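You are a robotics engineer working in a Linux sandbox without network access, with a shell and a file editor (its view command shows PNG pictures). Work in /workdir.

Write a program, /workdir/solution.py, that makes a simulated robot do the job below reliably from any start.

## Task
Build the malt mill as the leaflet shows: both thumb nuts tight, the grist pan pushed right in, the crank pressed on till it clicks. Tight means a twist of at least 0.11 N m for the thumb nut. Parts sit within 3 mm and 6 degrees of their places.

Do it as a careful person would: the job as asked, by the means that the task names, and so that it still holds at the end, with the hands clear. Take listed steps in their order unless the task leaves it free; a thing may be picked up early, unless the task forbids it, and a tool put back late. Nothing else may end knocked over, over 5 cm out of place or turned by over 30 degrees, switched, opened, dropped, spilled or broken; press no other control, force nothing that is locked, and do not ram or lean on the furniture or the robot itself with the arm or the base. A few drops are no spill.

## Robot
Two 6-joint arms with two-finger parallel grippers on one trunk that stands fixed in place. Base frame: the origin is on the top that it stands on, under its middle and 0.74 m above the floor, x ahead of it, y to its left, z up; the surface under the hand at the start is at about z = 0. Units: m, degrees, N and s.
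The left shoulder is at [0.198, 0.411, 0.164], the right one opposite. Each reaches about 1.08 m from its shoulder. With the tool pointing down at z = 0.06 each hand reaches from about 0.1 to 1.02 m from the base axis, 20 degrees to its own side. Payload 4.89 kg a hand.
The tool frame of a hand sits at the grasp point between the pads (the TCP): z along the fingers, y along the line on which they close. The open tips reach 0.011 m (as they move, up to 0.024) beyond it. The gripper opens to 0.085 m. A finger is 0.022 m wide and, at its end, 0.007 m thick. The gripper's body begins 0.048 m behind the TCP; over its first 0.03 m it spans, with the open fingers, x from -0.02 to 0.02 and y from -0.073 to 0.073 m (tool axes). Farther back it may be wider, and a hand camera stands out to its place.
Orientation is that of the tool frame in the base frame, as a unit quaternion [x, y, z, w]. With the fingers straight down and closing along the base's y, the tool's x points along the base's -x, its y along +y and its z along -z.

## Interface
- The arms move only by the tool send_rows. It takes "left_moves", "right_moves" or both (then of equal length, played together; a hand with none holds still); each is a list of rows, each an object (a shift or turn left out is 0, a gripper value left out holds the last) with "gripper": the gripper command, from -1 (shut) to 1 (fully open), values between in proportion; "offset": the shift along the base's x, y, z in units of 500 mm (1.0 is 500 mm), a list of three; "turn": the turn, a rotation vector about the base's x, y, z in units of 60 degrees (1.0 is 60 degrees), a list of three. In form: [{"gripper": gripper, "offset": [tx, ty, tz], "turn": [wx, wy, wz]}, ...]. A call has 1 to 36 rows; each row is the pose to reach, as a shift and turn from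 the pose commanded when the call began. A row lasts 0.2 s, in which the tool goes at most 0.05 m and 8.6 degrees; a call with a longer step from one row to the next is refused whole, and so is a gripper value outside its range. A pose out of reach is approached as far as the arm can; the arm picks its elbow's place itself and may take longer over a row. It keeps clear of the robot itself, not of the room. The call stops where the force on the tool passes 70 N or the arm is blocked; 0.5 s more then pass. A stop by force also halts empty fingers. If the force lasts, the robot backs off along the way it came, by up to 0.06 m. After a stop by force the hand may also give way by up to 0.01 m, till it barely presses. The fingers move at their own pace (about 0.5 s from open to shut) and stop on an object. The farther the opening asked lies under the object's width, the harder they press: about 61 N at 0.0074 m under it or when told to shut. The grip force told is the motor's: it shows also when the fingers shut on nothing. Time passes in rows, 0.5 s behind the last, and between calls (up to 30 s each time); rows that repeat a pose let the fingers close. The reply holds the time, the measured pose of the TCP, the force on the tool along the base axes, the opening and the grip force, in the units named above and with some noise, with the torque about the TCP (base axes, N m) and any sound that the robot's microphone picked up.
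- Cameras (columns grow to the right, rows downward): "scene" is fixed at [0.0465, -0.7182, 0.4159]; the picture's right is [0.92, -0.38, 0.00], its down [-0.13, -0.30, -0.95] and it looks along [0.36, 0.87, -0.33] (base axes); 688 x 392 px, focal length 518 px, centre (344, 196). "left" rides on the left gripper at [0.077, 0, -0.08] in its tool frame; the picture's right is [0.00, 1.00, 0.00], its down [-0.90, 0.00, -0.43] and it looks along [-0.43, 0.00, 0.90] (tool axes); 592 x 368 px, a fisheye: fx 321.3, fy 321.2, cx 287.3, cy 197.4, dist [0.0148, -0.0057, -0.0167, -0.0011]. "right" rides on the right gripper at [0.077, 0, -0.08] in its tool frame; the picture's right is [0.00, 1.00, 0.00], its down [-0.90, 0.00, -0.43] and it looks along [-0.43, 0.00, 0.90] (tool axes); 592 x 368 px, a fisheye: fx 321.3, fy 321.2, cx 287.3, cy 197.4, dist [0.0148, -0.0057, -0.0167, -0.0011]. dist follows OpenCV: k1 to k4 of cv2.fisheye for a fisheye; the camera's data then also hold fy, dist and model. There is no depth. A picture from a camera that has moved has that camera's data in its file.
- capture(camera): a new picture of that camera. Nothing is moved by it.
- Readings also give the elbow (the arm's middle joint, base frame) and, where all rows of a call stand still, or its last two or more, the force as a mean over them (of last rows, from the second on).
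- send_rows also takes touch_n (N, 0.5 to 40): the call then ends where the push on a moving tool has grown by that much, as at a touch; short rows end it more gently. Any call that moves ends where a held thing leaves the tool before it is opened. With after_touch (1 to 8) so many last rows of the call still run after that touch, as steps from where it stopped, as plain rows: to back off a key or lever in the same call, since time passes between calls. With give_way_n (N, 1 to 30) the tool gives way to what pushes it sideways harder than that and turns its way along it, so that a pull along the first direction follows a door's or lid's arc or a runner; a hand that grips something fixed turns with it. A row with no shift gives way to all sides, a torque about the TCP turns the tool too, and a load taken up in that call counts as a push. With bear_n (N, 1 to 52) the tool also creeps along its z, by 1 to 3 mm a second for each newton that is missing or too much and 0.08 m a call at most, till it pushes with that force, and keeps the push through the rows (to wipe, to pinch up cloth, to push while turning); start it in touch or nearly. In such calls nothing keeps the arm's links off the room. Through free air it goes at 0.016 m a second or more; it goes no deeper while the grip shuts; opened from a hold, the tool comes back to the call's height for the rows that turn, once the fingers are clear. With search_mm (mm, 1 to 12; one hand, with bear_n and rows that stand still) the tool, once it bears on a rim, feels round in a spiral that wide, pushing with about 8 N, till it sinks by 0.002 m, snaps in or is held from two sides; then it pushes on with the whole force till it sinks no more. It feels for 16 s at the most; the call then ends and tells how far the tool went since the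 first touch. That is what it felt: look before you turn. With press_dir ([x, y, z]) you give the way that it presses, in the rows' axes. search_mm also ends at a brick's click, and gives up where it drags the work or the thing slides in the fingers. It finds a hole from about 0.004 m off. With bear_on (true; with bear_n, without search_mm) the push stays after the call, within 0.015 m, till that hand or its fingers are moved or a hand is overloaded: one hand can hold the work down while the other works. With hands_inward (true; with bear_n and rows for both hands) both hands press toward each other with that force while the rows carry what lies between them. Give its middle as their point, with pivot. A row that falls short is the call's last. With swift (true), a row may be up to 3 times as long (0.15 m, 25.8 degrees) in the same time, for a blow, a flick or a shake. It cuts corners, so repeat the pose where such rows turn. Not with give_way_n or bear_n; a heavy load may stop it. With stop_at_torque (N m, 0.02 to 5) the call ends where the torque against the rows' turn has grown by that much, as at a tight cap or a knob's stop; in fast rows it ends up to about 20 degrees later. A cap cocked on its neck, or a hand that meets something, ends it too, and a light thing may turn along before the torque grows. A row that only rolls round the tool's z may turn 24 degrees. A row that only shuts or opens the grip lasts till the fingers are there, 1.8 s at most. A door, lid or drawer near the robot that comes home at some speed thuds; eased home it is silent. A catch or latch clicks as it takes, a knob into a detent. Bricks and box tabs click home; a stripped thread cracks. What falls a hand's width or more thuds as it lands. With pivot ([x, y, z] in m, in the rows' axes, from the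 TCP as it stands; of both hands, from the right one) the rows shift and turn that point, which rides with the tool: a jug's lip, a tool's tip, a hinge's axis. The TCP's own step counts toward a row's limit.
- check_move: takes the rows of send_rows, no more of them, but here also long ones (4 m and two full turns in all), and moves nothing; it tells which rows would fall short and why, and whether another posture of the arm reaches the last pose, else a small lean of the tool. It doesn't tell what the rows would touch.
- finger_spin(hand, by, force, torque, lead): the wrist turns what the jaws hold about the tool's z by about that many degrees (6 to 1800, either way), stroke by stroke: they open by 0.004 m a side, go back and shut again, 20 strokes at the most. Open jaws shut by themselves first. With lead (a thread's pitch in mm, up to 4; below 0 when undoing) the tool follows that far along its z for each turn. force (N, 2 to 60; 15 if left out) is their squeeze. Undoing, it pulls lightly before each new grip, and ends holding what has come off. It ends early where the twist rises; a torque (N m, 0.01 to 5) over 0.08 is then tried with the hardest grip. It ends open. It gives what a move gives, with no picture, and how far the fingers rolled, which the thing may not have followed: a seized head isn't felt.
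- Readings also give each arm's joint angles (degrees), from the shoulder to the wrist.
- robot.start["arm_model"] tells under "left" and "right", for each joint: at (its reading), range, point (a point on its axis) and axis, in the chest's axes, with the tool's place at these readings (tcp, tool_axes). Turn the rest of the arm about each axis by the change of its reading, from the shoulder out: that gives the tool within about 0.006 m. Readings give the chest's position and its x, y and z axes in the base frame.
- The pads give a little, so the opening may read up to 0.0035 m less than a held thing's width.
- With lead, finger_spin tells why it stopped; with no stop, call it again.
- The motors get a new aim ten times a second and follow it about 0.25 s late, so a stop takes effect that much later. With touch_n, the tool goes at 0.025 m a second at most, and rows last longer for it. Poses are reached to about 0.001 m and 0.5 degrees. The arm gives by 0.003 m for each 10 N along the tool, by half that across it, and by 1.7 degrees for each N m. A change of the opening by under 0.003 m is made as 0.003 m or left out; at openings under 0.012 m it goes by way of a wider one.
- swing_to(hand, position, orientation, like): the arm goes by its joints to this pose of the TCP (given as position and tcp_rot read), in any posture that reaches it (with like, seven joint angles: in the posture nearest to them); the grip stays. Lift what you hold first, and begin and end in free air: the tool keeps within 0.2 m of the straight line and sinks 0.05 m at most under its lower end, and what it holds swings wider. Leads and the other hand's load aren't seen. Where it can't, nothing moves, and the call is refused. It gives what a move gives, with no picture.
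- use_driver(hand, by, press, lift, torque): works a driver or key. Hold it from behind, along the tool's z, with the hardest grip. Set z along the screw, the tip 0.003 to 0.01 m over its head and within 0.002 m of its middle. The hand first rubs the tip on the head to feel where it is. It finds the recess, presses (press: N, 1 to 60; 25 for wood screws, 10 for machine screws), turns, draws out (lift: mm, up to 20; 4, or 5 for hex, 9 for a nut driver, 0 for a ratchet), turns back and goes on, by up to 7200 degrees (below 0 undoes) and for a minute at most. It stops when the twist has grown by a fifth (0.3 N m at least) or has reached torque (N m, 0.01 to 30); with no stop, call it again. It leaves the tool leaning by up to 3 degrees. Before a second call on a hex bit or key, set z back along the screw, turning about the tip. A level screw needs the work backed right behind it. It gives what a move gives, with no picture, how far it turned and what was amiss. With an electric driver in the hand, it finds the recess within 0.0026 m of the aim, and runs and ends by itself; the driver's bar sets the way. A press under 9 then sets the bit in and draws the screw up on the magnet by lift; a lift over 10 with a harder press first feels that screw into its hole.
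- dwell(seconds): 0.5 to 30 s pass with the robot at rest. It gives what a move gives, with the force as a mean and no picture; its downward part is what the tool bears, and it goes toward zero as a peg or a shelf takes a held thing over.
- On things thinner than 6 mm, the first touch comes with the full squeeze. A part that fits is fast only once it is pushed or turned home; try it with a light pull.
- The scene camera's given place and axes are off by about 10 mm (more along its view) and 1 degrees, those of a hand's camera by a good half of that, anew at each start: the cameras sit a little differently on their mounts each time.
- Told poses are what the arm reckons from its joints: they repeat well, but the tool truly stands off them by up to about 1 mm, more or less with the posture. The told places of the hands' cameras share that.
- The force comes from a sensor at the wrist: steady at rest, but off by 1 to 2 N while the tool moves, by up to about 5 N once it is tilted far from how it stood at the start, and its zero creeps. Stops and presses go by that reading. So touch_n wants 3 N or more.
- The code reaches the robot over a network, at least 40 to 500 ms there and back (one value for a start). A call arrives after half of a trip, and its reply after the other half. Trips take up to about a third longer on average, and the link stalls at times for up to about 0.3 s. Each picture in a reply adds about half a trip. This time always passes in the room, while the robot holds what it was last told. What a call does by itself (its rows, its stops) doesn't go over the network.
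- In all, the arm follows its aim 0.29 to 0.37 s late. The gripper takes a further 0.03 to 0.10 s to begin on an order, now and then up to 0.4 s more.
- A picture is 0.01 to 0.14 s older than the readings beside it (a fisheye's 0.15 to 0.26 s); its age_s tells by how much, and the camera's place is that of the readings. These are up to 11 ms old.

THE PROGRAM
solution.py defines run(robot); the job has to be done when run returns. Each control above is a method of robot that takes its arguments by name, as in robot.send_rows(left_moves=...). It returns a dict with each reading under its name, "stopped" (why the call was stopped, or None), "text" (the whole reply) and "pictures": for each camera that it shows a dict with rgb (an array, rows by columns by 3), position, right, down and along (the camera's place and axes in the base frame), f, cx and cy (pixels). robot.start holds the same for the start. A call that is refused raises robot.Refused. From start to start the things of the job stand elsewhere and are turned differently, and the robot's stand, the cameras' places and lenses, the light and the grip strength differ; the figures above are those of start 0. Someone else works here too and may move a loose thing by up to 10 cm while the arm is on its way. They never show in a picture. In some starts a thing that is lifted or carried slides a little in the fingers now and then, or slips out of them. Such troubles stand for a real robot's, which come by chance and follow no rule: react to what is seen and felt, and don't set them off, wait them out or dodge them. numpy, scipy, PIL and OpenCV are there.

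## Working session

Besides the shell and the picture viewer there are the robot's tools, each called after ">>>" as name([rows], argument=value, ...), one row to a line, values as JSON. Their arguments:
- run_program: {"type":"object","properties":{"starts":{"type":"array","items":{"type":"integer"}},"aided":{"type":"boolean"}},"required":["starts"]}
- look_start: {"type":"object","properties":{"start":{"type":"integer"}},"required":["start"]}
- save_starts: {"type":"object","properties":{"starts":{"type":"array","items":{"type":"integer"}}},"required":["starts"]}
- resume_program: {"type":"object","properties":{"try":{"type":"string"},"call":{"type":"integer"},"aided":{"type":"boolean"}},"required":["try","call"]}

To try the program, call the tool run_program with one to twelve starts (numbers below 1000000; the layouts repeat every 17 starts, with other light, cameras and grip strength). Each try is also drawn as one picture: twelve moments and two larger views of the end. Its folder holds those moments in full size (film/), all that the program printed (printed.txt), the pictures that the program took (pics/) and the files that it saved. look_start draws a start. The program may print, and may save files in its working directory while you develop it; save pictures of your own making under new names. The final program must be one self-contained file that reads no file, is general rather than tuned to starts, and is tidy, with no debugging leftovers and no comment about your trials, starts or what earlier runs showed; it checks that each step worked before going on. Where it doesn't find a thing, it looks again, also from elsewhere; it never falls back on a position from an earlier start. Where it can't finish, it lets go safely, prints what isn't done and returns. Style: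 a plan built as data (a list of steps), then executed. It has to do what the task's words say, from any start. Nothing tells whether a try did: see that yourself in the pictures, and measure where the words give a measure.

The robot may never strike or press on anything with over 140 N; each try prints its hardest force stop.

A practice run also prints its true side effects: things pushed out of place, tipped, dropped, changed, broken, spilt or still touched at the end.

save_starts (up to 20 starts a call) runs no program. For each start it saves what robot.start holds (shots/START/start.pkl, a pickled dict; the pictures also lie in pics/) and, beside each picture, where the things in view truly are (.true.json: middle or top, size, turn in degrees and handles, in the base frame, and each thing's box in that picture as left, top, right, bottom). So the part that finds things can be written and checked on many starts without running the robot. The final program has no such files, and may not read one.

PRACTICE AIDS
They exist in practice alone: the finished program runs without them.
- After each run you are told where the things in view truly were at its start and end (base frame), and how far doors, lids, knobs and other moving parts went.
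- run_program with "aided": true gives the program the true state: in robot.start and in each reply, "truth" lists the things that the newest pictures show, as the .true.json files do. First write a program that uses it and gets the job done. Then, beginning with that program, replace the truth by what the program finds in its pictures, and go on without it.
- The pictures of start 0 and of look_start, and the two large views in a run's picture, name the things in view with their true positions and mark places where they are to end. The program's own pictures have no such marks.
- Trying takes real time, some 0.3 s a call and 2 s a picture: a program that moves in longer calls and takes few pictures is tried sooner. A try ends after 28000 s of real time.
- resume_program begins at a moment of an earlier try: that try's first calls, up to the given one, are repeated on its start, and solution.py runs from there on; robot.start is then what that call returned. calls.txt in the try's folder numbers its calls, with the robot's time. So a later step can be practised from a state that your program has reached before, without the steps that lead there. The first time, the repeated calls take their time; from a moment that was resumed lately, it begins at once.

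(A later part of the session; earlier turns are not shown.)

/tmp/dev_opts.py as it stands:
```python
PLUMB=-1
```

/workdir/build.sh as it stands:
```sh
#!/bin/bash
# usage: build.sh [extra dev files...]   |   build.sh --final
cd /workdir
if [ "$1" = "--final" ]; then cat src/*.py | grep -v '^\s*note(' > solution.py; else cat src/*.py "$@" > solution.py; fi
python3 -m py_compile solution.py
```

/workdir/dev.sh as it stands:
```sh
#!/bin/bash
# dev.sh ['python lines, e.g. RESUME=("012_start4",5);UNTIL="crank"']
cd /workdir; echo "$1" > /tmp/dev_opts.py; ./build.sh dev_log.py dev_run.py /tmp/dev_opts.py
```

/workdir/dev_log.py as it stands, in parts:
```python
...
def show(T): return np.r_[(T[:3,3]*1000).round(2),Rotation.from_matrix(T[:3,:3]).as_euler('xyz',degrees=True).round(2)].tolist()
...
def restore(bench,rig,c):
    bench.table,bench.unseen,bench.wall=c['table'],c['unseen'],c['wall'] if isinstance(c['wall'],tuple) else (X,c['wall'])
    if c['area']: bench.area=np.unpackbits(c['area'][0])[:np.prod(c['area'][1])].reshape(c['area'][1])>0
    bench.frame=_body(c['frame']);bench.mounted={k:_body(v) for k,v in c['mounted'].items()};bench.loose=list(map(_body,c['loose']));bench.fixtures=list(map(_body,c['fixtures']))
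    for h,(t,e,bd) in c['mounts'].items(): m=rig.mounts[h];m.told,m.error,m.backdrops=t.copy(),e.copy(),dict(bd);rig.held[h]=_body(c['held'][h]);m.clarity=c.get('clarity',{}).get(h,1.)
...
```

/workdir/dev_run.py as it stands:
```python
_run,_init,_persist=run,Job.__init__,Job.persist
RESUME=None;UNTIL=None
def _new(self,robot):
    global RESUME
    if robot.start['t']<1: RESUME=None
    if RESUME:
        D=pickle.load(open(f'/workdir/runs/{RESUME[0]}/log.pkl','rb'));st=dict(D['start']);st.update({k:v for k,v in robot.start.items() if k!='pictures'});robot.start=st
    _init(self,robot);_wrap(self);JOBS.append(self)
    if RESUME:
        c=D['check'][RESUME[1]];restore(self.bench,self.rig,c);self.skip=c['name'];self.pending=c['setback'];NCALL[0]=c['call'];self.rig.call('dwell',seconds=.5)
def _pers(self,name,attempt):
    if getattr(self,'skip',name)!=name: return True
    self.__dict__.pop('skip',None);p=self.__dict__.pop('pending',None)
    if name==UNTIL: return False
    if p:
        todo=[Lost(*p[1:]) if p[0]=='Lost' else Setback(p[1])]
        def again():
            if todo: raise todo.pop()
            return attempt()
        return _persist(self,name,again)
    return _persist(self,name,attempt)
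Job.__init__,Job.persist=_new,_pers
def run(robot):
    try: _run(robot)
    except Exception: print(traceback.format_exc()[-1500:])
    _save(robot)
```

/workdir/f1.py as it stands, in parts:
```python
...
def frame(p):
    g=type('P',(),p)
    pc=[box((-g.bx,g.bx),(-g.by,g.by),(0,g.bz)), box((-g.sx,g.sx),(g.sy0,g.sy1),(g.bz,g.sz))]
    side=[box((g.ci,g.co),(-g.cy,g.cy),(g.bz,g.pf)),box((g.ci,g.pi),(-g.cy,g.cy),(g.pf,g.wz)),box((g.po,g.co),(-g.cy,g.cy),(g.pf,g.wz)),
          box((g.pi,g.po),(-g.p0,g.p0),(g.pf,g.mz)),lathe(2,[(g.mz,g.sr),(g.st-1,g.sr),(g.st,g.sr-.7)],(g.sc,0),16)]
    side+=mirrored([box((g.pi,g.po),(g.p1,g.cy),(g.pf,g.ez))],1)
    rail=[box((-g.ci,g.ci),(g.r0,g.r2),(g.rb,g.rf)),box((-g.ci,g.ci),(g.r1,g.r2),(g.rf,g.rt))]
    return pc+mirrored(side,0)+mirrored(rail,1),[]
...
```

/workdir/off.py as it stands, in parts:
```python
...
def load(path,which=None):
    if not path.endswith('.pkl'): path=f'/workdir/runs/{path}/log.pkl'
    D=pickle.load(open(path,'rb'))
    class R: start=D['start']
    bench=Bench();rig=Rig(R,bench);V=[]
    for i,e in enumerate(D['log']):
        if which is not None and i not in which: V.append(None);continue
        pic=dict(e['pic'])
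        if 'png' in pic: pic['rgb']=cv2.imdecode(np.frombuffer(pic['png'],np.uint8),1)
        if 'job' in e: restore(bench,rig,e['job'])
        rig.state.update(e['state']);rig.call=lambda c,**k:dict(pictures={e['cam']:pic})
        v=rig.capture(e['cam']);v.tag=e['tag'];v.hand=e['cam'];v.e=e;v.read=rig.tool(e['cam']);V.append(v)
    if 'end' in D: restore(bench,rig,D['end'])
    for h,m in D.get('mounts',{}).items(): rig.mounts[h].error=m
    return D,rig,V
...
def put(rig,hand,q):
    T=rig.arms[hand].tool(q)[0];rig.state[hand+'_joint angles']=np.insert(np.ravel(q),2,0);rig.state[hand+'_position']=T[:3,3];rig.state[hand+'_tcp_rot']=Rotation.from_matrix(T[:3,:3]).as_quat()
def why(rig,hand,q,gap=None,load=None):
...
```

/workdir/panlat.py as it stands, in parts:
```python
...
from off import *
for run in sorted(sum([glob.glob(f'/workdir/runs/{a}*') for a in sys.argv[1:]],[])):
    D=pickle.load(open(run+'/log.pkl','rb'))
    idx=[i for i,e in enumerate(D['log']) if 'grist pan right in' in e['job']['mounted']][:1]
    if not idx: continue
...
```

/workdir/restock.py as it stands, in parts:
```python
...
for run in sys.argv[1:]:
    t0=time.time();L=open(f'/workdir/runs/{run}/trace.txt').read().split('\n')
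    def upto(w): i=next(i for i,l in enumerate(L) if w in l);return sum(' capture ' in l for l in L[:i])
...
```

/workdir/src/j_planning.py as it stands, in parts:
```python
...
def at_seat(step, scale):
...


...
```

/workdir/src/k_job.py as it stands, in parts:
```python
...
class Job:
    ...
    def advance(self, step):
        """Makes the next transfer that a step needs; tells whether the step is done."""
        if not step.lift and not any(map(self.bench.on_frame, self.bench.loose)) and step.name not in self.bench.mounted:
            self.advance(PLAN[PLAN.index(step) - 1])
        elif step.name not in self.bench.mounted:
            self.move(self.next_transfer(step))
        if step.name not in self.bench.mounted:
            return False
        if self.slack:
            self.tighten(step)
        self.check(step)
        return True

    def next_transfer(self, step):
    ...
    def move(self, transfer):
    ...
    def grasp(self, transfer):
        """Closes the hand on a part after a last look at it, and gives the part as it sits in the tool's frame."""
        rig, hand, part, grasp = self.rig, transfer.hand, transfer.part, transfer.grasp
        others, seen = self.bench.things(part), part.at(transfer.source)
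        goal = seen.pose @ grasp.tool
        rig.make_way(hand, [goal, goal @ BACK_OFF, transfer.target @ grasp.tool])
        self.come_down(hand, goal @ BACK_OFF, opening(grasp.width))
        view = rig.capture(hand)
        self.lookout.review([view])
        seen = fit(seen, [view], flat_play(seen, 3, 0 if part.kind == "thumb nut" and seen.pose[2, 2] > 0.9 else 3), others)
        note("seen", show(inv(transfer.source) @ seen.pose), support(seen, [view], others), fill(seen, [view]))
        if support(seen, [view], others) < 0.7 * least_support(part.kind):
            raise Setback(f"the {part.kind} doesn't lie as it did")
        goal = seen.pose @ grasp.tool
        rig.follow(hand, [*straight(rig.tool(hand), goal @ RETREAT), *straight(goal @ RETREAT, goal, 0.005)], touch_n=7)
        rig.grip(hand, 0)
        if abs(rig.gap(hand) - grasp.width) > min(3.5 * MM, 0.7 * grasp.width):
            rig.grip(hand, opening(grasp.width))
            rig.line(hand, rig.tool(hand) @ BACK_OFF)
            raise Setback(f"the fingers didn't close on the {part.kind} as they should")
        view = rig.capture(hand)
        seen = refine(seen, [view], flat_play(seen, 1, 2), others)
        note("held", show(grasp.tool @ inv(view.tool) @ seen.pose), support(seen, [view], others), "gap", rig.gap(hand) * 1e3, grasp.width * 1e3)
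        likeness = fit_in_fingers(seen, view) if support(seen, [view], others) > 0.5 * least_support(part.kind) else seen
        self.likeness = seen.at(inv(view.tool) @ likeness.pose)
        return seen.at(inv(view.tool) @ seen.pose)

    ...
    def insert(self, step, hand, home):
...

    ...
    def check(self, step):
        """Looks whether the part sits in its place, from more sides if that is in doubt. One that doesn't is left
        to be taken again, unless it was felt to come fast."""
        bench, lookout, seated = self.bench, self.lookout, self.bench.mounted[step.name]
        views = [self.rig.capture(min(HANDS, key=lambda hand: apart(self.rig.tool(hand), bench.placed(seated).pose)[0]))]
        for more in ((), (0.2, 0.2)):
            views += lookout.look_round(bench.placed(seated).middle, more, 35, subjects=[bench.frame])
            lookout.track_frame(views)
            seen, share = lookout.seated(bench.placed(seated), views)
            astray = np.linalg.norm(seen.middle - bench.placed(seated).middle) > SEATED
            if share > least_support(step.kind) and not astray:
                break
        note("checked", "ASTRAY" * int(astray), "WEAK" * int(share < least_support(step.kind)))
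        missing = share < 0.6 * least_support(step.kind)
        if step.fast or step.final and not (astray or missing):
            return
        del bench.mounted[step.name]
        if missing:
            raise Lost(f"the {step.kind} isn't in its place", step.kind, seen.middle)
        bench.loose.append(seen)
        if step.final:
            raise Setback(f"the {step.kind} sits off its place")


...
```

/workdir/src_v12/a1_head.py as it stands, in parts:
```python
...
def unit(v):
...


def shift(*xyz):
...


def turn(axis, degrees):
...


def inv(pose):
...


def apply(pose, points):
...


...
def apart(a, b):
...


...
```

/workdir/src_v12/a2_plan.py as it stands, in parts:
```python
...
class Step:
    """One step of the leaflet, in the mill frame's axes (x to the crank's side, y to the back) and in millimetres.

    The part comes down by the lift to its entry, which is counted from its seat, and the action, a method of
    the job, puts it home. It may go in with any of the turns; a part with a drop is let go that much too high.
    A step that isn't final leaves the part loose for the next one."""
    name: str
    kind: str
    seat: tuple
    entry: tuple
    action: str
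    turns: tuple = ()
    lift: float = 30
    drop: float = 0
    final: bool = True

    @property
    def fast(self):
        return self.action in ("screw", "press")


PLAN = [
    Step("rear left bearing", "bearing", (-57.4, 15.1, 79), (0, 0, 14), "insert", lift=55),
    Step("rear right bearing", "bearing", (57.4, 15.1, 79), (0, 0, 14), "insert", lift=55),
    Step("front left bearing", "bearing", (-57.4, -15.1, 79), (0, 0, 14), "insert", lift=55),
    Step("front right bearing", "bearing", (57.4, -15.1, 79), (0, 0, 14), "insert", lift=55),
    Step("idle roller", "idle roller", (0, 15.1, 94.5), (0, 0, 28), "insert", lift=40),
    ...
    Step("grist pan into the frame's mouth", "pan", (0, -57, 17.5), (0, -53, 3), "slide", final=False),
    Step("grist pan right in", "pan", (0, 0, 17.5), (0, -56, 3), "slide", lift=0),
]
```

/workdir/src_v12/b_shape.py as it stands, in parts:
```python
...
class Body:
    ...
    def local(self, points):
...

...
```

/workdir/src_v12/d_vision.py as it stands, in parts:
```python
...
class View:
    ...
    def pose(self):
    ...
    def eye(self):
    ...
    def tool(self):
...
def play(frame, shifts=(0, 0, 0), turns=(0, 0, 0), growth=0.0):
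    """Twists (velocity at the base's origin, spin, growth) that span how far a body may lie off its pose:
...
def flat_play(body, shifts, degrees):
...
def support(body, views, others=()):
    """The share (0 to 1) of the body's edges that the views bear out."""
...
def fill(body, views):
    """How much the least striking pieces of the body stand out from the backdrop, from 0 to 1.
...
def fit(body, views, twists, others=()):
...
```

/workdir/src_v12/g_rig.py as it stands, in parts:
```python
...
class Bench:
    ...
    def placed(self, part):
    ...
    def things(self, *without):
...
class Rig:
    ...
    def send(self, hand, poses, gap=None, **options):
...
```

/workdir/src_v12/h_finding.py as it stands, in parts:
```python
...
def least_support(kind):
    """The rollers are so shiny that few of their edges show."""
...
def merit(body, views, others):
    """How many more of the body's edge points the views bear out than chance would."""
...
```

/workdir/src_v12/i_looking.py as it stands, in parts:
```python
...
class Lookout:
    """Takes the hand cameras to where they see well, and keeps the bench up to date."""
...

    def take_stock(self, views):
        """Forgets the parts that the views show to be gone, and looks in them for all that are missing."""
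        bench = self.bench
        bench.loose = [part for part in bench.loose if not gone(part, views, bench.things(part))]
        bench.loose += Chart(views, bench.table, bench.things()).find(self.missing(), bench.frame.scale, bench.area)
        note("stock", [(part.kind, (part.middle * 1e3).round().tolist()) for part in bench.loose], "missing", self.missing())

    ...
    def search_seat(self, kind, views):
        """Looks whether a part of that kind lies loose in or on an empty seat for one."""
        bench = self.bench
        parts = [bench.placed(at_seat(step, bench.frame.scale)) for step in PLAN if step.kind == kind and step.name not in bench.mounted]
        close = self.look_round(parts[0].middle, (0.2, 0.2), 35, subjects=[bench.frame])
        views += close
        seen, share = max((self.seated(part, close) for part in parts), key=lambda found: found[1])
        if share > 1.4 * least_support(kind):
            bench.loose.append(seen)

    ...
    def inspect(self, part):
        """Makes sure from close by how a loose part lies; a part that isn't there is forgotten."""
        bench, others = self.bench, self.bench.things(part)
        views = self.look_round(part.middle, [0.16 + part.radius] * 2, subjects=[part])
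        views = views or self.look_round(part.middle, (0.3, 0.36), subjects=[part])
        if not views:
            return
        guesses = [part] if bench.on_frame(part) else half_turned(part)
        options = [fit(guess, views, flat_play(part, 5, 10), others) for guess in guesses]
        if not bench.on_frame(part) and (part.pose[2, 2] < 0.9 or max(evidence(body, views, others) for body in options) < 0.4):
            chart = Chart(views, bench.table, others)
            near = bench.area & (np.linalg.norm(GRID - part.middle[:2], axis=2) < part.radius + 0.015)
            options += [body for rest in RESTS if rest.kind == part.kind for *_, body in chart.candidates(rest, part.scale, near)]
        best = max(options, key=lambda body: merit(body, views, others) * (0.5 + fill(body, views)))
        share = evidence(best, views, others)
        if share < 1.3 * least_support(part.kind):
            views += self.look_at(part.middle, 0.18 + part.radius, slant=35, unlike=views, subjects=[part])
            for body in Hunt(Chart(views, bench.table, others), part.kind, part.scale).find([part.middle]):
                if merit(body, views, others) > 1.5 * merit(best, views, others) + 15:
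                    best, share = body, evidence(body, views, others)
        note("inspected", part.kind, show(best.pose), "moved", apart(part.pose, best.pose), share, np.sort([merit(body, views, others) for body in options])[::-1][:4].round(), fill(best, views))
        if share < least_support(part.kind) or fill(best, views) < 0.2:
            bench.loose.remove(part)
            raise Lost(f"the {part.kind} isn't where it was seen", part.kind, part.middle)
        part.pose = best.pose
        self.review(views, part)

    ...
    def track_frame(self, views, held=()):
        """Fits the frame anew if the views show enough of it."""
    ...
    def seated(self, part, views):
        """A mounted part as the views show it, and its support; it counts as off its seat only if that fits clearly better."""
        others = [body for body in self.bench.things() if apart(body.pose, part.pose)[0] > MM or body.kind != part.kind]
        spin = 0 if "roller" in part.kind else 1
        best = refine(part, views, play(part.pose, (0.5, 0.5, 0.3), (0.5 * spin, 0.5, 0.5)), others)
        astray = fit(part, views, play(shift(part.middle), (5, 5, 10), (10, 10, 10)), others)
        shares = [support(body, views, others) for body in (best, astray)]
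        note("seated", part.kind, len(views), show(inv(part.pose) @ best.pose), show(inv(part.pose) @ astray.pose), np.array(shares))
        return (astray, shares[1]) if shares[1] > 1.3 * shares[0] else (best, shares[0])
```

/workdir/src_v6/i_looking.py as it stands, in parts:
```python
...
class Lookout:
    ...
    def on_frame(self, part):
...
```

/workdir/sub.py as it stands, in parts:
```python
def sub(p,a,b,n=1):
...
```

```bash
cd /workdir && sed -n '/def send(/,/def capture/p' src/g_rig.py | head -150; grep -n "def " src/g_rig.py
```

```text
    def send(self, hand, poses, gap=None, **options):
        twists = [between(self.tool(hand), pose) for pose in poses]
        rows = [{"offset": (twist[:3] / 0.5).tolist(), "turn": (np.degrees(twist[3:]) / 60).tolist(), **gripper_row(gap)}
                for twist in twists]
        return self.call("send_rows", **{f"{hand}_moves": rows}, **options)

    def grip(self, hand, gap):
        self.call("send_rows", **{f"{hand}_moves": [gripper_row(gap)]})

    def follow(self, hand, poses, gap=None, **options):
        """Moves through free air; where anything stops the hand, it goes a few steps back, and that is a setback.

        The arm ignores steps of under a millimetre and lags behind long ones, so the last row is made short."""
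        poses = list(poses)
        before = poses[-2] if len(poses) > 1 else self.tool(hand)
        last = apart(before, poses[-1])[0]
        if last > 5 * MM:
            poses.insert(-1, nudge(poses[-1], between(poses[-1], before) * 2.8 * MM / last))
        while poses:
            here = self.tool(hand)
            count = 1
            while count < min(len(poses), 36) and apart(here, poses[count])[1] < 160:
                count += 1
            batch, poses = poses[:count], poses[count:]
            reply = self.send(hand, batch, gap, **options)
            distance, angle = apart(self.tool(hand), batch[-1])
            lag = 1 if "out of reach" in reply["text"] else 5
            if reply["stopped"] or distance > 2.5 * MM * lag or angle > 1.2 * lag:
                passed = np.linalg.norm((np.array(batch) - self.tool(hand)) * [0.2, 0.2, 0.2, 1], axis=(1, 2)).argmin()
                back = [here, *batch][passed::-1]
                self.send(hand, [*straight(self.tool(hand), back[0], 0.02, 5), *back[1:5]])
                raise Stuck(f"the {hand} arm " + ("met something" if reply["stopped"] else "fell short"))

    def line(self, hand, pose, gap=None, step=0.012, **options):
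        self.follow(hand, straight(self.tool(hand), pose, step, 5), gap, **options)

    def feel(self, hand, pose, force):
        """Goes slowly toward a pose, till the push has grown by the force; tells whether it met something."""
        distance = apart(self.tool(hand), pose)[0]
        return bool(self.send(hand, straight(self.tool(hand), pose, max(2.5 * MM, distance / 35)), touch_n=force)["stopped"])

    def press(self, hand, direction, force, **options):
        return self.send(hand, [self.tool(hand)] * 4, bear_n=force, press_dir=list(direction), **options)

    def ease(self, hand, idle):
        """Gives way till the force on the tool is about the idle one again."""
        for _ in range(6):
            push = self.force(hand) - idle
            if np.linalg.norm(push) < 4:
                return
            self.send(hand, [shift(unit(push) * max(1.2 * MM, 0.17 * MM * np.linalg.norm(push))) @ self.tool(hand)])

    def travel(self, hand, goal, gap=None, **options):
        """Goes to a posture, round whatever stands in the way."""
        start, load = self.joints(hand), self.held[hand]
        way = self.route(hand, start, goal, self.gap(hand) if gap is None else gap, load)
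        if way is None:
            raise NoWay(f"no free way for the {hand} arm")
        tools = self.arms[hand].tool(way)
        stride = 0.04 if load is None else 0.022
        pace = [max(distance / stride, angle / 7.5) for distance, angle in map(apart, tools, tools[1:])]
        pace = np.r_[0, np.cumsum(np.maximum(pace, abs(np.diff(way, axis=0)).max(1) / 12) + 1e-9)]
        marks = np.linspace(0, pace[-1], int(pace[-1]) + 2)
        marks = np.sort(np.r_[marks[1:], 0.35 * marks[1], pace[-1] - 0.35 * marks[1]])
        self.follow(hand, self.arms[hand].tool(np.array([np.interp(marks, pace, q) for q in way.T]).T), gap, **options)

    def parked(self, hand, parkings=PARKINGS):
        return abs(parkings - self.joints(hand)).max(1).min() < 3

    def park(self, hand, parkings=None):
        """Takes an arm to the first of some parkings that it gets to; tells whether it stands in one."""
        parkings = self.parkings[hand] if parkings is None else parkings
        for parking in parkings:
            with suppress(NoWay):
                if not self.parked(hand, parkings):
                    self.travel(hand, parking)
                return True
        return False

    def make_way(self, hand, poses):
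        """Parks the other arm where it leaves this hand room for all the tool poses."""
        joints, parkings = self.arms[hand].solve(poses), self.parkings[other(hand)]
        room = np.array([self.clearance(hand, joints, things=[], beside=[parking]).min() for parking in parkings])
        for enough in (room.max() - 0.004, min(0.004, room.max())):
            aside = partial(self.park, other(hand), parkings[room >= enough])
            if aside() or self.park(hand) and aside():
                return
        raise NoWay(f"the {other(hand)} arm can't make way")

    def reach(self, hand, pose, gap=None, **options):
        goal = self.arms[hand].solve(pose)[0]
        if np.isnan(goal).any():
            raise NoWay(f"the {hand} arm doesn't reach there")
        self.travel(hand, goal, gap, **options)

    def capture(self, hand):
27:    def off_wall(self, points):
30:    def on_frame(self, part):
33:    def placed(self, part):
36:    def assembly(self):
39:    def things(self, *without):
43:def other(hand):
47:def load_spheres(load):
52:def loaded_hand(gap, load):
56:def postures_along(stops, degrees):
60:def detour(stops, through):
82:def gripper_row(gap):
89:    def __init__(self, robot, bench):
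106:    def tool(self, hand):
111:    def joints(self, hand):
114:    def gap(self, hand):
117:    def force(self, hand):
122:    def robot_spheres(self, hand, joints=None):
129:    def rise(self, poses, gap=0.0, load=None, height=HEADROOM):
135:    def arm_spheres(self, hand, joints, carried):
141:    def off_itself(self, hand, joints, load=None, beside=(None,)):
158:    def clearance(self, hand, joints, gap=None, load=None, things=None, beside=(None,), fine=1, least=-1.0):
173:        def from_room():
177:        def from_body(body):
180:        def from_itself():
194:    def route(self, hand, start, goal, gap, load):
202:        def through(stops, room=TRAVEL_CLEARANCE):
210:        def raised(joints, pose, height):
214:        def over_the_top():
223:        def ways():
237:    def hazards(self, hand, options, load):
252:    def random_postures(self, hand, start, goal, gap, load):
266:    def call(self, control, **arguments):
277:    def send(self, hand, poses, gap=None, **options):
283:    def grip(self, hand, gap):
286:    def follow(self, hand, poses, gap=None, **options):
310:    def line(self, hand, pose, gap=None, step=0.012, **options):
313:    def feel(self, hand, pose, force):
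318:    def press(self, hand, direction, force, **options):
321:    def ease(self, hand, idle):
329:    def travel(self, hand, goal, gap=None, **options):
343:    def parked(self, hand, parkings=PARKINGS):
346:    def park(self, hand, parkings=None):
356:    def make_way(self, hand, poses):
366:    def reach(self, hand, pose, gap=None, **options):
372:    def capture(self, hand):
384:    def loads(self):
```

```bash
cd /workdir && cat > panfit2.py <<'EOF'
# wide flat fits of the pan at both of its seats, for every logged 'seated pan' look
import sys,re; sys.path.insert(0,'/workdir')
from off import *
for run in sorted(sum([glob.glob(f'/workdir/runs/{a}*') for a in sys.argv[1:]],[])):
    pics=[];looks=[]
    for l in open(run+'/trace.txt'):
        if ' capture ' in l: pics.append(int(l.split('[')[1].split(']')[0]))
        m=re.match(r'   # seated pan (\d)',l)
        if m and pics[-int(m[1]):] not in looks and int(m[1]): looks.append(pics[-int(m[1]):])
    looks=looks[:7]
    if not looks: continue
    D,rig,V=load(run+'/log.pkl',sum(looks,[]));b=rig.bench;L=Lookout(rig);out=run[-11:].replace('start','')
    for idx in looks:
        e=D['log'][idx[-1]];restore(b,rig,e['job']);vs=[V[i] for i in idx]
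        try: L.track_frame(vs)
        except Setback: continue
        T=sum([D['log'][i]['truth'] or [] for i in idx],[]);P=[t for t in T if t['name']=='grist pan']
        d=(b.frame.local(np.array(P[0]['centre']))*1e3*b.frame.scale+[0,10.2,0])[:2] if P else np.array([999,999])
        oth=[x for x in b.things() if x.kind!='pan'];res=[]
        for st in PLAN[-2:]:
            pan=b.placed(at_seat(st,b.frame.scale));f=fit(pan,vs,play(pan.pose,(4,30,0),(0,0,1)),oth);q=show(inv(b.frame.pose)@f.pose)
            res.append((support(f,vs,oth),q[0],q[1],merit(f,vs,oth)))
        s,x,y,m=max(res)
        out+=f" |{len(vs)} "+(f"y{d[1]:.0f} e({x-d[0]:.1f},{y-d[1]:.1f})" if abs(d).max()<75 else f"NONE y{y:.0f}")+f" s{s:.2f} m{m:.0f}"
    print(out)
EOF
python panfit2.py 038 045 046
```

```text
038_39 |1 y-57 e(1.1,0.0) s0.33 m17 |1 y-1 e(2.0,1.8) s0.34 m15
038_47 |1 y-59 e(-0.2,3.2) s0.27 m14 |1 y-1 e(-2.1,1.4) s0.31 m14
038_48 |1 y-57 e(0.1,1.1) s0.31 m17 |1 y-1 e(-1.9,-0.0) s0.39 m22
038_49 |1 y-58 e(-0.7,0.9) s0.21 m5 |1 y-0 e(-1.3,0.6) s0.27 m10 |3 y-0 e(0.8,0.0) s0.40 m63
038_50 |1 y-59 e(-0.4,0.7) s0.29 m13 |1 y-1 e(-2.9,2.8) s0.35 m16
045_68 |1 y-57 e(0.2,0.2) s0.29 m14 |3 y-57 e(-0.0,0.6) s0.30 m65 |1 y-1 e(0.5,-2.3) s0.27 m11 |3 y-0 e(0.1,0.1) s0.40 m63
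045_71 |1 y-61 e(1.5,1.5) s0.27 m11 |1 y-1 e(-1.1,1.7) s0.29 m14 |1 y-3 e(3.7,2.4) s0.32 m15
045_74 |1 y-57 e(0.4,1.4) s0.31 m14 |1 y-2 e(2.0,2.3) s0.35 m16
045_75 |1 y-54 e(0.2,-0.6) s0.30 m16 |1 y0 e(-2.3,0.1) s0.29 m13 |3 y0 e(-0.1,-0.6) s0.31 m40
045_76 |1 y-61 e(-1.4,0.5) s0.25 m8 |1 y-3 e(-1.8,2.6) s0.28 m12 |3 y-2 e(1.0,1.1) s0.38 m59
045_79 |1 y-54 e(-1.5,1.1) s0.24 m9 |3 y-55 e(0.3,0.5) s0.38 m108 |1 y-0 e(0.2,-3.4) s0.36 m20
045_82 |1 y-52 e(-0.6,0.4) s0.36 m18 |3 y-51 e(1.1,-0.3) s0.39 m112 |1 y-0 e(-1.6,0.1) s0.32 m14 |3 y-0 e(-0.6,0.0) s0.30 m28
045_84 |1 y-59 e(-0.8,1.2) s0.25 m10 |3 y-59 e(0.3,1.0) s0.41 m128 |1 y-1 e(-1.6,0.7) s0.29 m13
046_69 |1 y-59 e(1.7,1.1) s0.27 m11 |1 y-2 e(1.4,1.3) s0.28 m12
046_70 |1 y-58 e(-0.3,0.6) s0.29 m12 |1 y-1 e(-1.7,1.2) s0.29 m14 |3 y-1 e(0.3,1.1) s0.33 m43 |1 y-1 e(2.6,1.3) s0.34 m16
046_72 |1 y-61 e(0.0,3.4) s0.32 m15 |1 y0 e(1.7,2.1) s0.30 m14
046_77 |1 y-60 e(0.0,2.1) s0.27 m12 |3 y-61 e(0.6,1.3) s0.37 m103 |1 y-1 e(-2.5,1.8) s0.35 m18
046_88 |1 y-59 e(-1.3,1.1) s0.25 m9 |1 y-0 e(0.6,-1.9) s0.30 m14 |3 y-0 e(0.2,0.7) s0.36 m53
046_92 |1 y-54 e(0.4,0.1) s0.31 m15 |3 y-55 e(-0.1,0.1) s0.32 m80 |1 y-1 e(-1.9,3.1) s0.25 m8 |3 y-0 e(-0.4,-0.1) s0.29 m32 |2 y-0 e(0.5,1.4) s0.35 m37 |2 y0 e(1.1,-0.1) s0.30 m26 |2 y0 e(0.6,0.2) s0.29 m23
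```

```bash
cd /workdir && cat > panfit3.py <<'EOF'
# chance level: wide flat pan fits where no pan is in the frame
import sys,re; sys.path.insert(0,'/workdir')
from off import *
for run in sorted(sum([glob.glob(f'/workdir/runs/{a}*') for a in sys.argv[1:]],[])):
    D=pickle.load(open(run+'/log.pkl','rb'));good=[]
    for i,e in enumerate(D['log']):
        if e['job']['frame'] is None or 'grist' in e['tag'] or e['job']['held'][e['cam']]: continue
        F=e['job']['frame'][1];eye=apply(inv(F),np.array(e['pic']['position']));al=F[:3,:3].T@e['pic']['along'];d=np.array([0,-.06,.04])-eye
        if eye[1]<-.08 and np.linalg.norm(d)<.27 and unit(d)@al>.85: good.append(i)
    good=good[-6:]
    D,rig,V=load(run+'/log.pkl',good);b=rig.bench;L=Lookout(rig);out=run[-11:].replace('start','');M={h:m.error.copy() for h,m in rig.mounts.items()}
    for idx in zip(good[::2],good[1::2]):
        e=D['log'][idx[-1]];restore(b,rig,e['job']);vs=[V[i] for i in idx]
        for h in M: rig.mounts[h].error=M[h]
        b.table=D['end']['table']
        try: L.track_frame(vs)
        except Setback: continue
        oth=[x for x in b.things() if x.kind!='pan'];res=[]
        for st in PLAN[-2:]:
            pan=b.placed(at_seat(st,b.frame.scale));f=fit(pan,vs,play(pan.pose,(4,30,0),(0,0,1)),oth);q=show(inv(b.frame.pose)@f.pose)
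            out+=f" y{q[1]:.0f} s{support(f,vs,oth):.2f} f{fill(f,vs):.1f}"
        out+=' |'
    print(out)
EOF
python panfit3.py 045 046
```

```text
045_68 y-28 s0.03 f0.5 y30 s0.08 f1.0 | y-25 s0.07 f0.8 y28 s0.01 f1.0 |
045_71 y-26 s0.08 f0.8 y26 s0.10 f1.0 | y-44 s0.08 f0.2 y24 s0.10 f1.0 | y-45 s0.09 f0.4 y24 s0.08 f1.0 |
045_74 y-24 s0.06 f0.9 y28 s0.04 f1.0 | y-41 s0.10 f0.3 y29 s0.09 f1.0 | y-24 s0.12 f0.6 y11 s0.04 f1.0 |
045_75 y-27 s0.18 f1.0 y22 s0.08 f1.0 | y-30 s0.12 f0.4 y31 s0.18 f1.0 | y-32 s0.07 f0.8 y20 s0.16 f1.0 |
045_76 y-26 s0.09 f0.3 y-25 s0.13 f0.2 |
045_79 y-41 s0.12 f0.4 y-7 s0.12 f1.0 | y-42 s0.09 f0.3 y28 s0.07 f1.0 | y-23 s0.10 f0.9 y28 s0.07 f1.0 |
045_82
045_84 y-26 s0.05 f0.7 y19 s0.07 f1.0 | y-25 s0.08 f0.7 y24 s0.02 f1.0 |
046_69 y-59 s0.08 f0.0 y-21 s0.09 f0.7 | y-26 s0.09 f0.2 y19 s0.02 f0.7 | y-25 s0.11 f0.3 y31 s0.03 f0.9 |
046_70 y-24 s0.07 f0.2 y20 s0.04 f0.6 |
046_72 y-35 s0.09 f0.1 y-6 s0.12 f1.0 | y-32 s0.06 f0.5 y25 s0.03 f1.0 | y-48 s0.08 f0.4 y25 s0.01 f1.0 |
046_77 y-24 s0.07 f0.9 y-4 s0.09 f1.0 | y-24 s0.11 f0.6 y24 s0.06 f1.0 |
046_88 y-26 s0.09 f0.5 y3 s0.12 f1.0 | y-26 s0.08 f0.8 y25 s0.03 f1.0 |
046_92 y-26 s0.09 f0.4 y0 s0.15 f1.0 | y-25 s0.08 f0.5 y23 s0.09 f1.0 | y-28 s0.10 f0.1 y-27 s0.13 f0.2 |
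```

```bash
cd /workdir && cat > e_.py <<'EOF'
from sub import sub, cut
sub('k_job.py','''        seen = fit(seen, [view], flat_play(seen, 3, 0 if part.kind == "thumb nut" and seen.pose[2, 2] > 0.9 else 3), others)
''','''        spin = 0 if self.bench.on_frame(part) or part.kind == "thumb nut" and seen.pose[2, 2] > 0.9 else 1
        seen = fit(seen, [view], flat_play(seen, 3, 3 * spin), others)
''')
sub('k_job.py','flat_play(seen, 1, 2), others)','flat_play(seen, 1, 2 * spin), others)')
sub('k_job.py','if share > least_support(step.kind) and not astray:','if share > least_support(step.kind) and not astray and len(views) >= step.views:')
sub('a2_plan.py','''    A step that isn't final leaves the part loose for the next one."""''','''    A step that isn't final leaves the part loose for the next one. It is checked in at least so many views."""''')
sub('a2_plan.py','''    final: bool = True
''','''    final: bool = True
    views: int = 1
''')
sub('a2_plan.py','"slide", lift=0)','"slide", lift=0, views=3)')
sub('i_looking.py','''        astray = fit(part, views, play(shift(part.middle), (5, 5, 10), (10, 10, 10)), others)
''','''        sliding, tumbling = play(part.pose, (4, 30, 0), (0, 0, 1)), play(shift(part.middle), (5, 5, 10), (10, 10, 10))
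        astray = fit(part, views, sliding if part.kind == "pan" else tumbling, others)
''')
sub('i_looking.py','if share > 1.4 * least_support(kind):','if share > 1.4 * self.enough_support(seen):')
sub('i_looking.py','if share < 1.3 * least_support(part.kind):','if share < 1.3 * self.enough_support(part):')
sub('i_looking.py','if share < least_support(part.kind) or fill','if share < self.enough_support(part) or fill')
sub('i_looking.py','''    def take_stock(self, views):
''','''    def enough_support(self, part):
        """Inside the frame, the pan lies in shadow."""
        return least_support(part.kind) * (0.7 if part.kind == "pan" and self.bench.on_frame(part) else 1)

    def take_stock(self, views):
''')
EOF
python e_.py && sed -n '/def inspect/,/self.review/p' src/i_looking.py | head -12; grep -n "PLUMB" src/*
```

```text
    def inspect(self, part):
        """Makes sure from close by how a loose part lies; a part that isn't there is forgotten."""
        bench, others = self.bench, self.bench.things(part)
        views = self.look_round(part.middle, [0.16 + part.radius] * 2, subjects=[part])
        views = views or self.look_round(part.middle, (0.3, 0.36), subjects=[part])
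        if not views:
            return
        guesses = [part] if bench.on_frame(part) else half_turned(part)
        options = [fit(guess, views, flat_play(part, 5, 10), others) for guess in guesses]
        if not bench.on_frame(part) and (part.pose[2, 2] < 0.9 or max(evidence(body, views, others) for body in options) < 0.4):
            chart = Chart(views, bench.table, others)
            near = bench.area & (np.linalg.norm(GRID - part.middle[:2], axis=2) < part.radius + 0.015)
src/k_job.py:6:SEATED, PLUMB = 2.5 * MM, 2.0
src/k_job.py:395:            if apart(seen.pose, crank.pose)[1] < PLUMB:
```

```bash
cd /workdir && cat > e_.py <<'EOF'
from sub import sub, cut
sub('k_job.py','''        if not step.lift and not any(map(self.bench.on_frame, self.bench.loose)) and step.name not in self.bench.mounted:
            self.advance(PLAN[PLAN.index(step) - 1])
        elif step.name not in self.bench.mounted:
            self.move(self.next_transfer(step))
        if step.name not in self.bench.mounted:
            return False
''','''        mounted, housed = self.bench.mounted, any(map(self.bench.housed, self.bench.loose))
        if housed and not step.final:
            return True
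        if step.name not in mounted and (step.lift or housed):
            self.move(self.next_transfer(step))
        elif step.name not in mounted:
            self.advance(PLAN[PLAN.index(step) - 1])
        if step.name not in mounted:
            return False
''')
sub('k_job.py','spin = 0 if self.bench.on_frame(part) or','spin = 0 if self.bench.housed(part) or')
sub('i_looking.py','(0.7 if part.kind == "pan" and self.bench.on_frame(part) else 1)','(0.7 if self.bench.housed(part) else 1)')
sub('g_rig.py','''    def placed(self, part):
''','''    def housed(self, part):
        """Whether a part is the pan, and lies on its runway in the frame."""
        x, y, _ = self.frame.local(part.middle)
        return (part.kind == "pan" and self.on_frame(part) and part.pose[2, 3] < self.table + 0.028
                and abs(x) < 0.008 and abs(y) < 0.1 and apart(part.pose, self.frame.pose)[1] < 8)

    def placed(self, part):
''')
EOF
python e_.py && cat slips.py | head -20; grep -h -A1 "^SLIP" runs/04[0-6]*/trace.txt | grep -v "^SLIP\|^--" | sed -E 's/^[0-9]+ t[0-9.]+ +//' | cut -c1-75 | sed -E "s/'(left|right)_moves': [0-9]+//" | awk -F'[' '{print $1}' | sort | uniq -c; cat dev_drop.py
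```

```text
import re,glob,sys,numpy as np
for f in sorted(sum([glob.glob(f'/workdir/runs/{a}*/trace.txt') for a in sys.argv[1:]],[])):
    L=open(f).read().split('\n');step=''
    for i,l in enumerate(L):
        if '# ==' in l: step=l[8:].split(' cp')[0]
        if '# transfer' in l: tr=l.split()[2:4];
        if '# held' in l: j=i
        if l=='SLIP':
            P=lambda s:(float(re.search(r' t([\d.]+)',s)[1]),np.array(eval(re.search(r'} (\[.*?\])',s)[1])))
            t0,p0=P(next(x for x in L[j::-1] if 'moves' in x));t1,p1=P(L[i+1]);m=re.search(r'row (\d+)',L[i+1])
            print(f.split('/')[-2],step[:18],tr,f'{t1-t0:.0f}s dist{np.linalg.norm((p1-p0)[:2]):.0f} up{p1[2]-p0[2]:.0f}','calls',sum('moves' in x for x in L[j:i]),re.search(r"moves': \d+",L[i+1])[0][8:],re.search(r' g[\d.]+',next(x for x in L[i::-1] if 'moves' in x))[0])
      6 {, 'touch_n': 13} 
     18 {} 
# drops parts on purpose on their way to the seat, and lets the job recover them (nothing is mounted)
ARMED=[0];_travel,_follow=Rig.travel,Rig.follow
def _trav(self,hand,goal,gap=None,**o):
    if ARMED[0]==1 and self.held[hand]: ARMED[0]=2
    try: _travel(self,hand,goal,gap,**o)
    finally: ARMED[0]=min(ARMED[0],1)
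def _foll(self,hand,poses,gap=None,**o):
    if ARMED[0]!=2: return _follow(self,hand,poses,gap,**o)
    ARMED[0]=0;poses=list(poses);k=int(RNG.uniform(*WHERE)*len(poses));a=max(0,k-8)
    if a: _follow(self,hand,poses[:a])
    tw=[between(self.tool(hand),p) for p in (poses+poses[-1:]*3)[a:k+3]]
    self.call('send_rows',**{hand+'_moves':[dict(offset=(t[:3]/.5).tolist(),turn=(np.degrees(t[3:])/60).tolist(),**(gripper_row(self.gap(hand)+.025) if a+i>=k else {})) for i,t in enumerate(tw)]})
    note('DROPPED',self.held[hand].kind,f'{k}/{len(poses)}','in frame',(apply(inv(self.bench.frame.pose),self.loads()[0].middle)*1e3).round(),'pic',len(LOG))
    raise Slip('dropped on purpose')
Rig.travel,Rig.follow=_trav,_foll
WHERE=(.1,1.);LIMIT=3600
P={'bearing':.25,'idle roller':.4,'drive roller':.4,'keeper bar':.5,'thumb nut':.5,'crank':.9,'hopper':.9,'pan':.9}
RNG=np.random.default_rng(int(time.time()*1e6)%10**9);SEEN=set();_move=Job.move
def _mv(self,tr):
    if time.time()-T0>LIMIT: raise Missing('time','pan',np.zeros(3))
    ARMED[0]=int(bool(tr.step and tr.step.lift and tr.step.name not in SEEN and RNG.uniform()<P[tr.step.kind]))
    if tr.step: SEEN.add(tr.step.name)
    try: _move(self,tr)
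    finally: ARMED[0]=0
Job.move=_mv
_run0=_run
def _run(robot):
    import io,contextlib,collections
    with contextlib.redirect_stdout(io.StringIO()) as f: _run0(robot)
    L=f.getvalue().splitlines()
    print('drops:',[l.split(':')[0][:16] for l in L if 'on purpose' in l],dict(collections.Counter(l for l in L if 'on purpose' not in l)))
```

```bash
cd /workdir && cat > dev_side.py <<'EOF'
# sets the pan down 3 mm to the side at its first go, in half of the tries
_nestle=Job.nestle;ONCE=[np.random.default_rng(int(time.time()*1e6)%10**9).uniform()<.5]
def _nes(self,hand,idle):
    if ONCE[0]:
        ONCE[0]=False;print('pushed aside on purpose');r=self.rig
        r.send(hand,[shift(k*.0016*self.bench.frame.pose[:3,0])@r.tool(hand)@turn(Z,0) for k in (1,2,2)])
    _nestle(self,hand,idle)
Job.nestle=_nes
EOF
./dev.sh "$(cat dev_side.py)"
```

```text
(no output)
```

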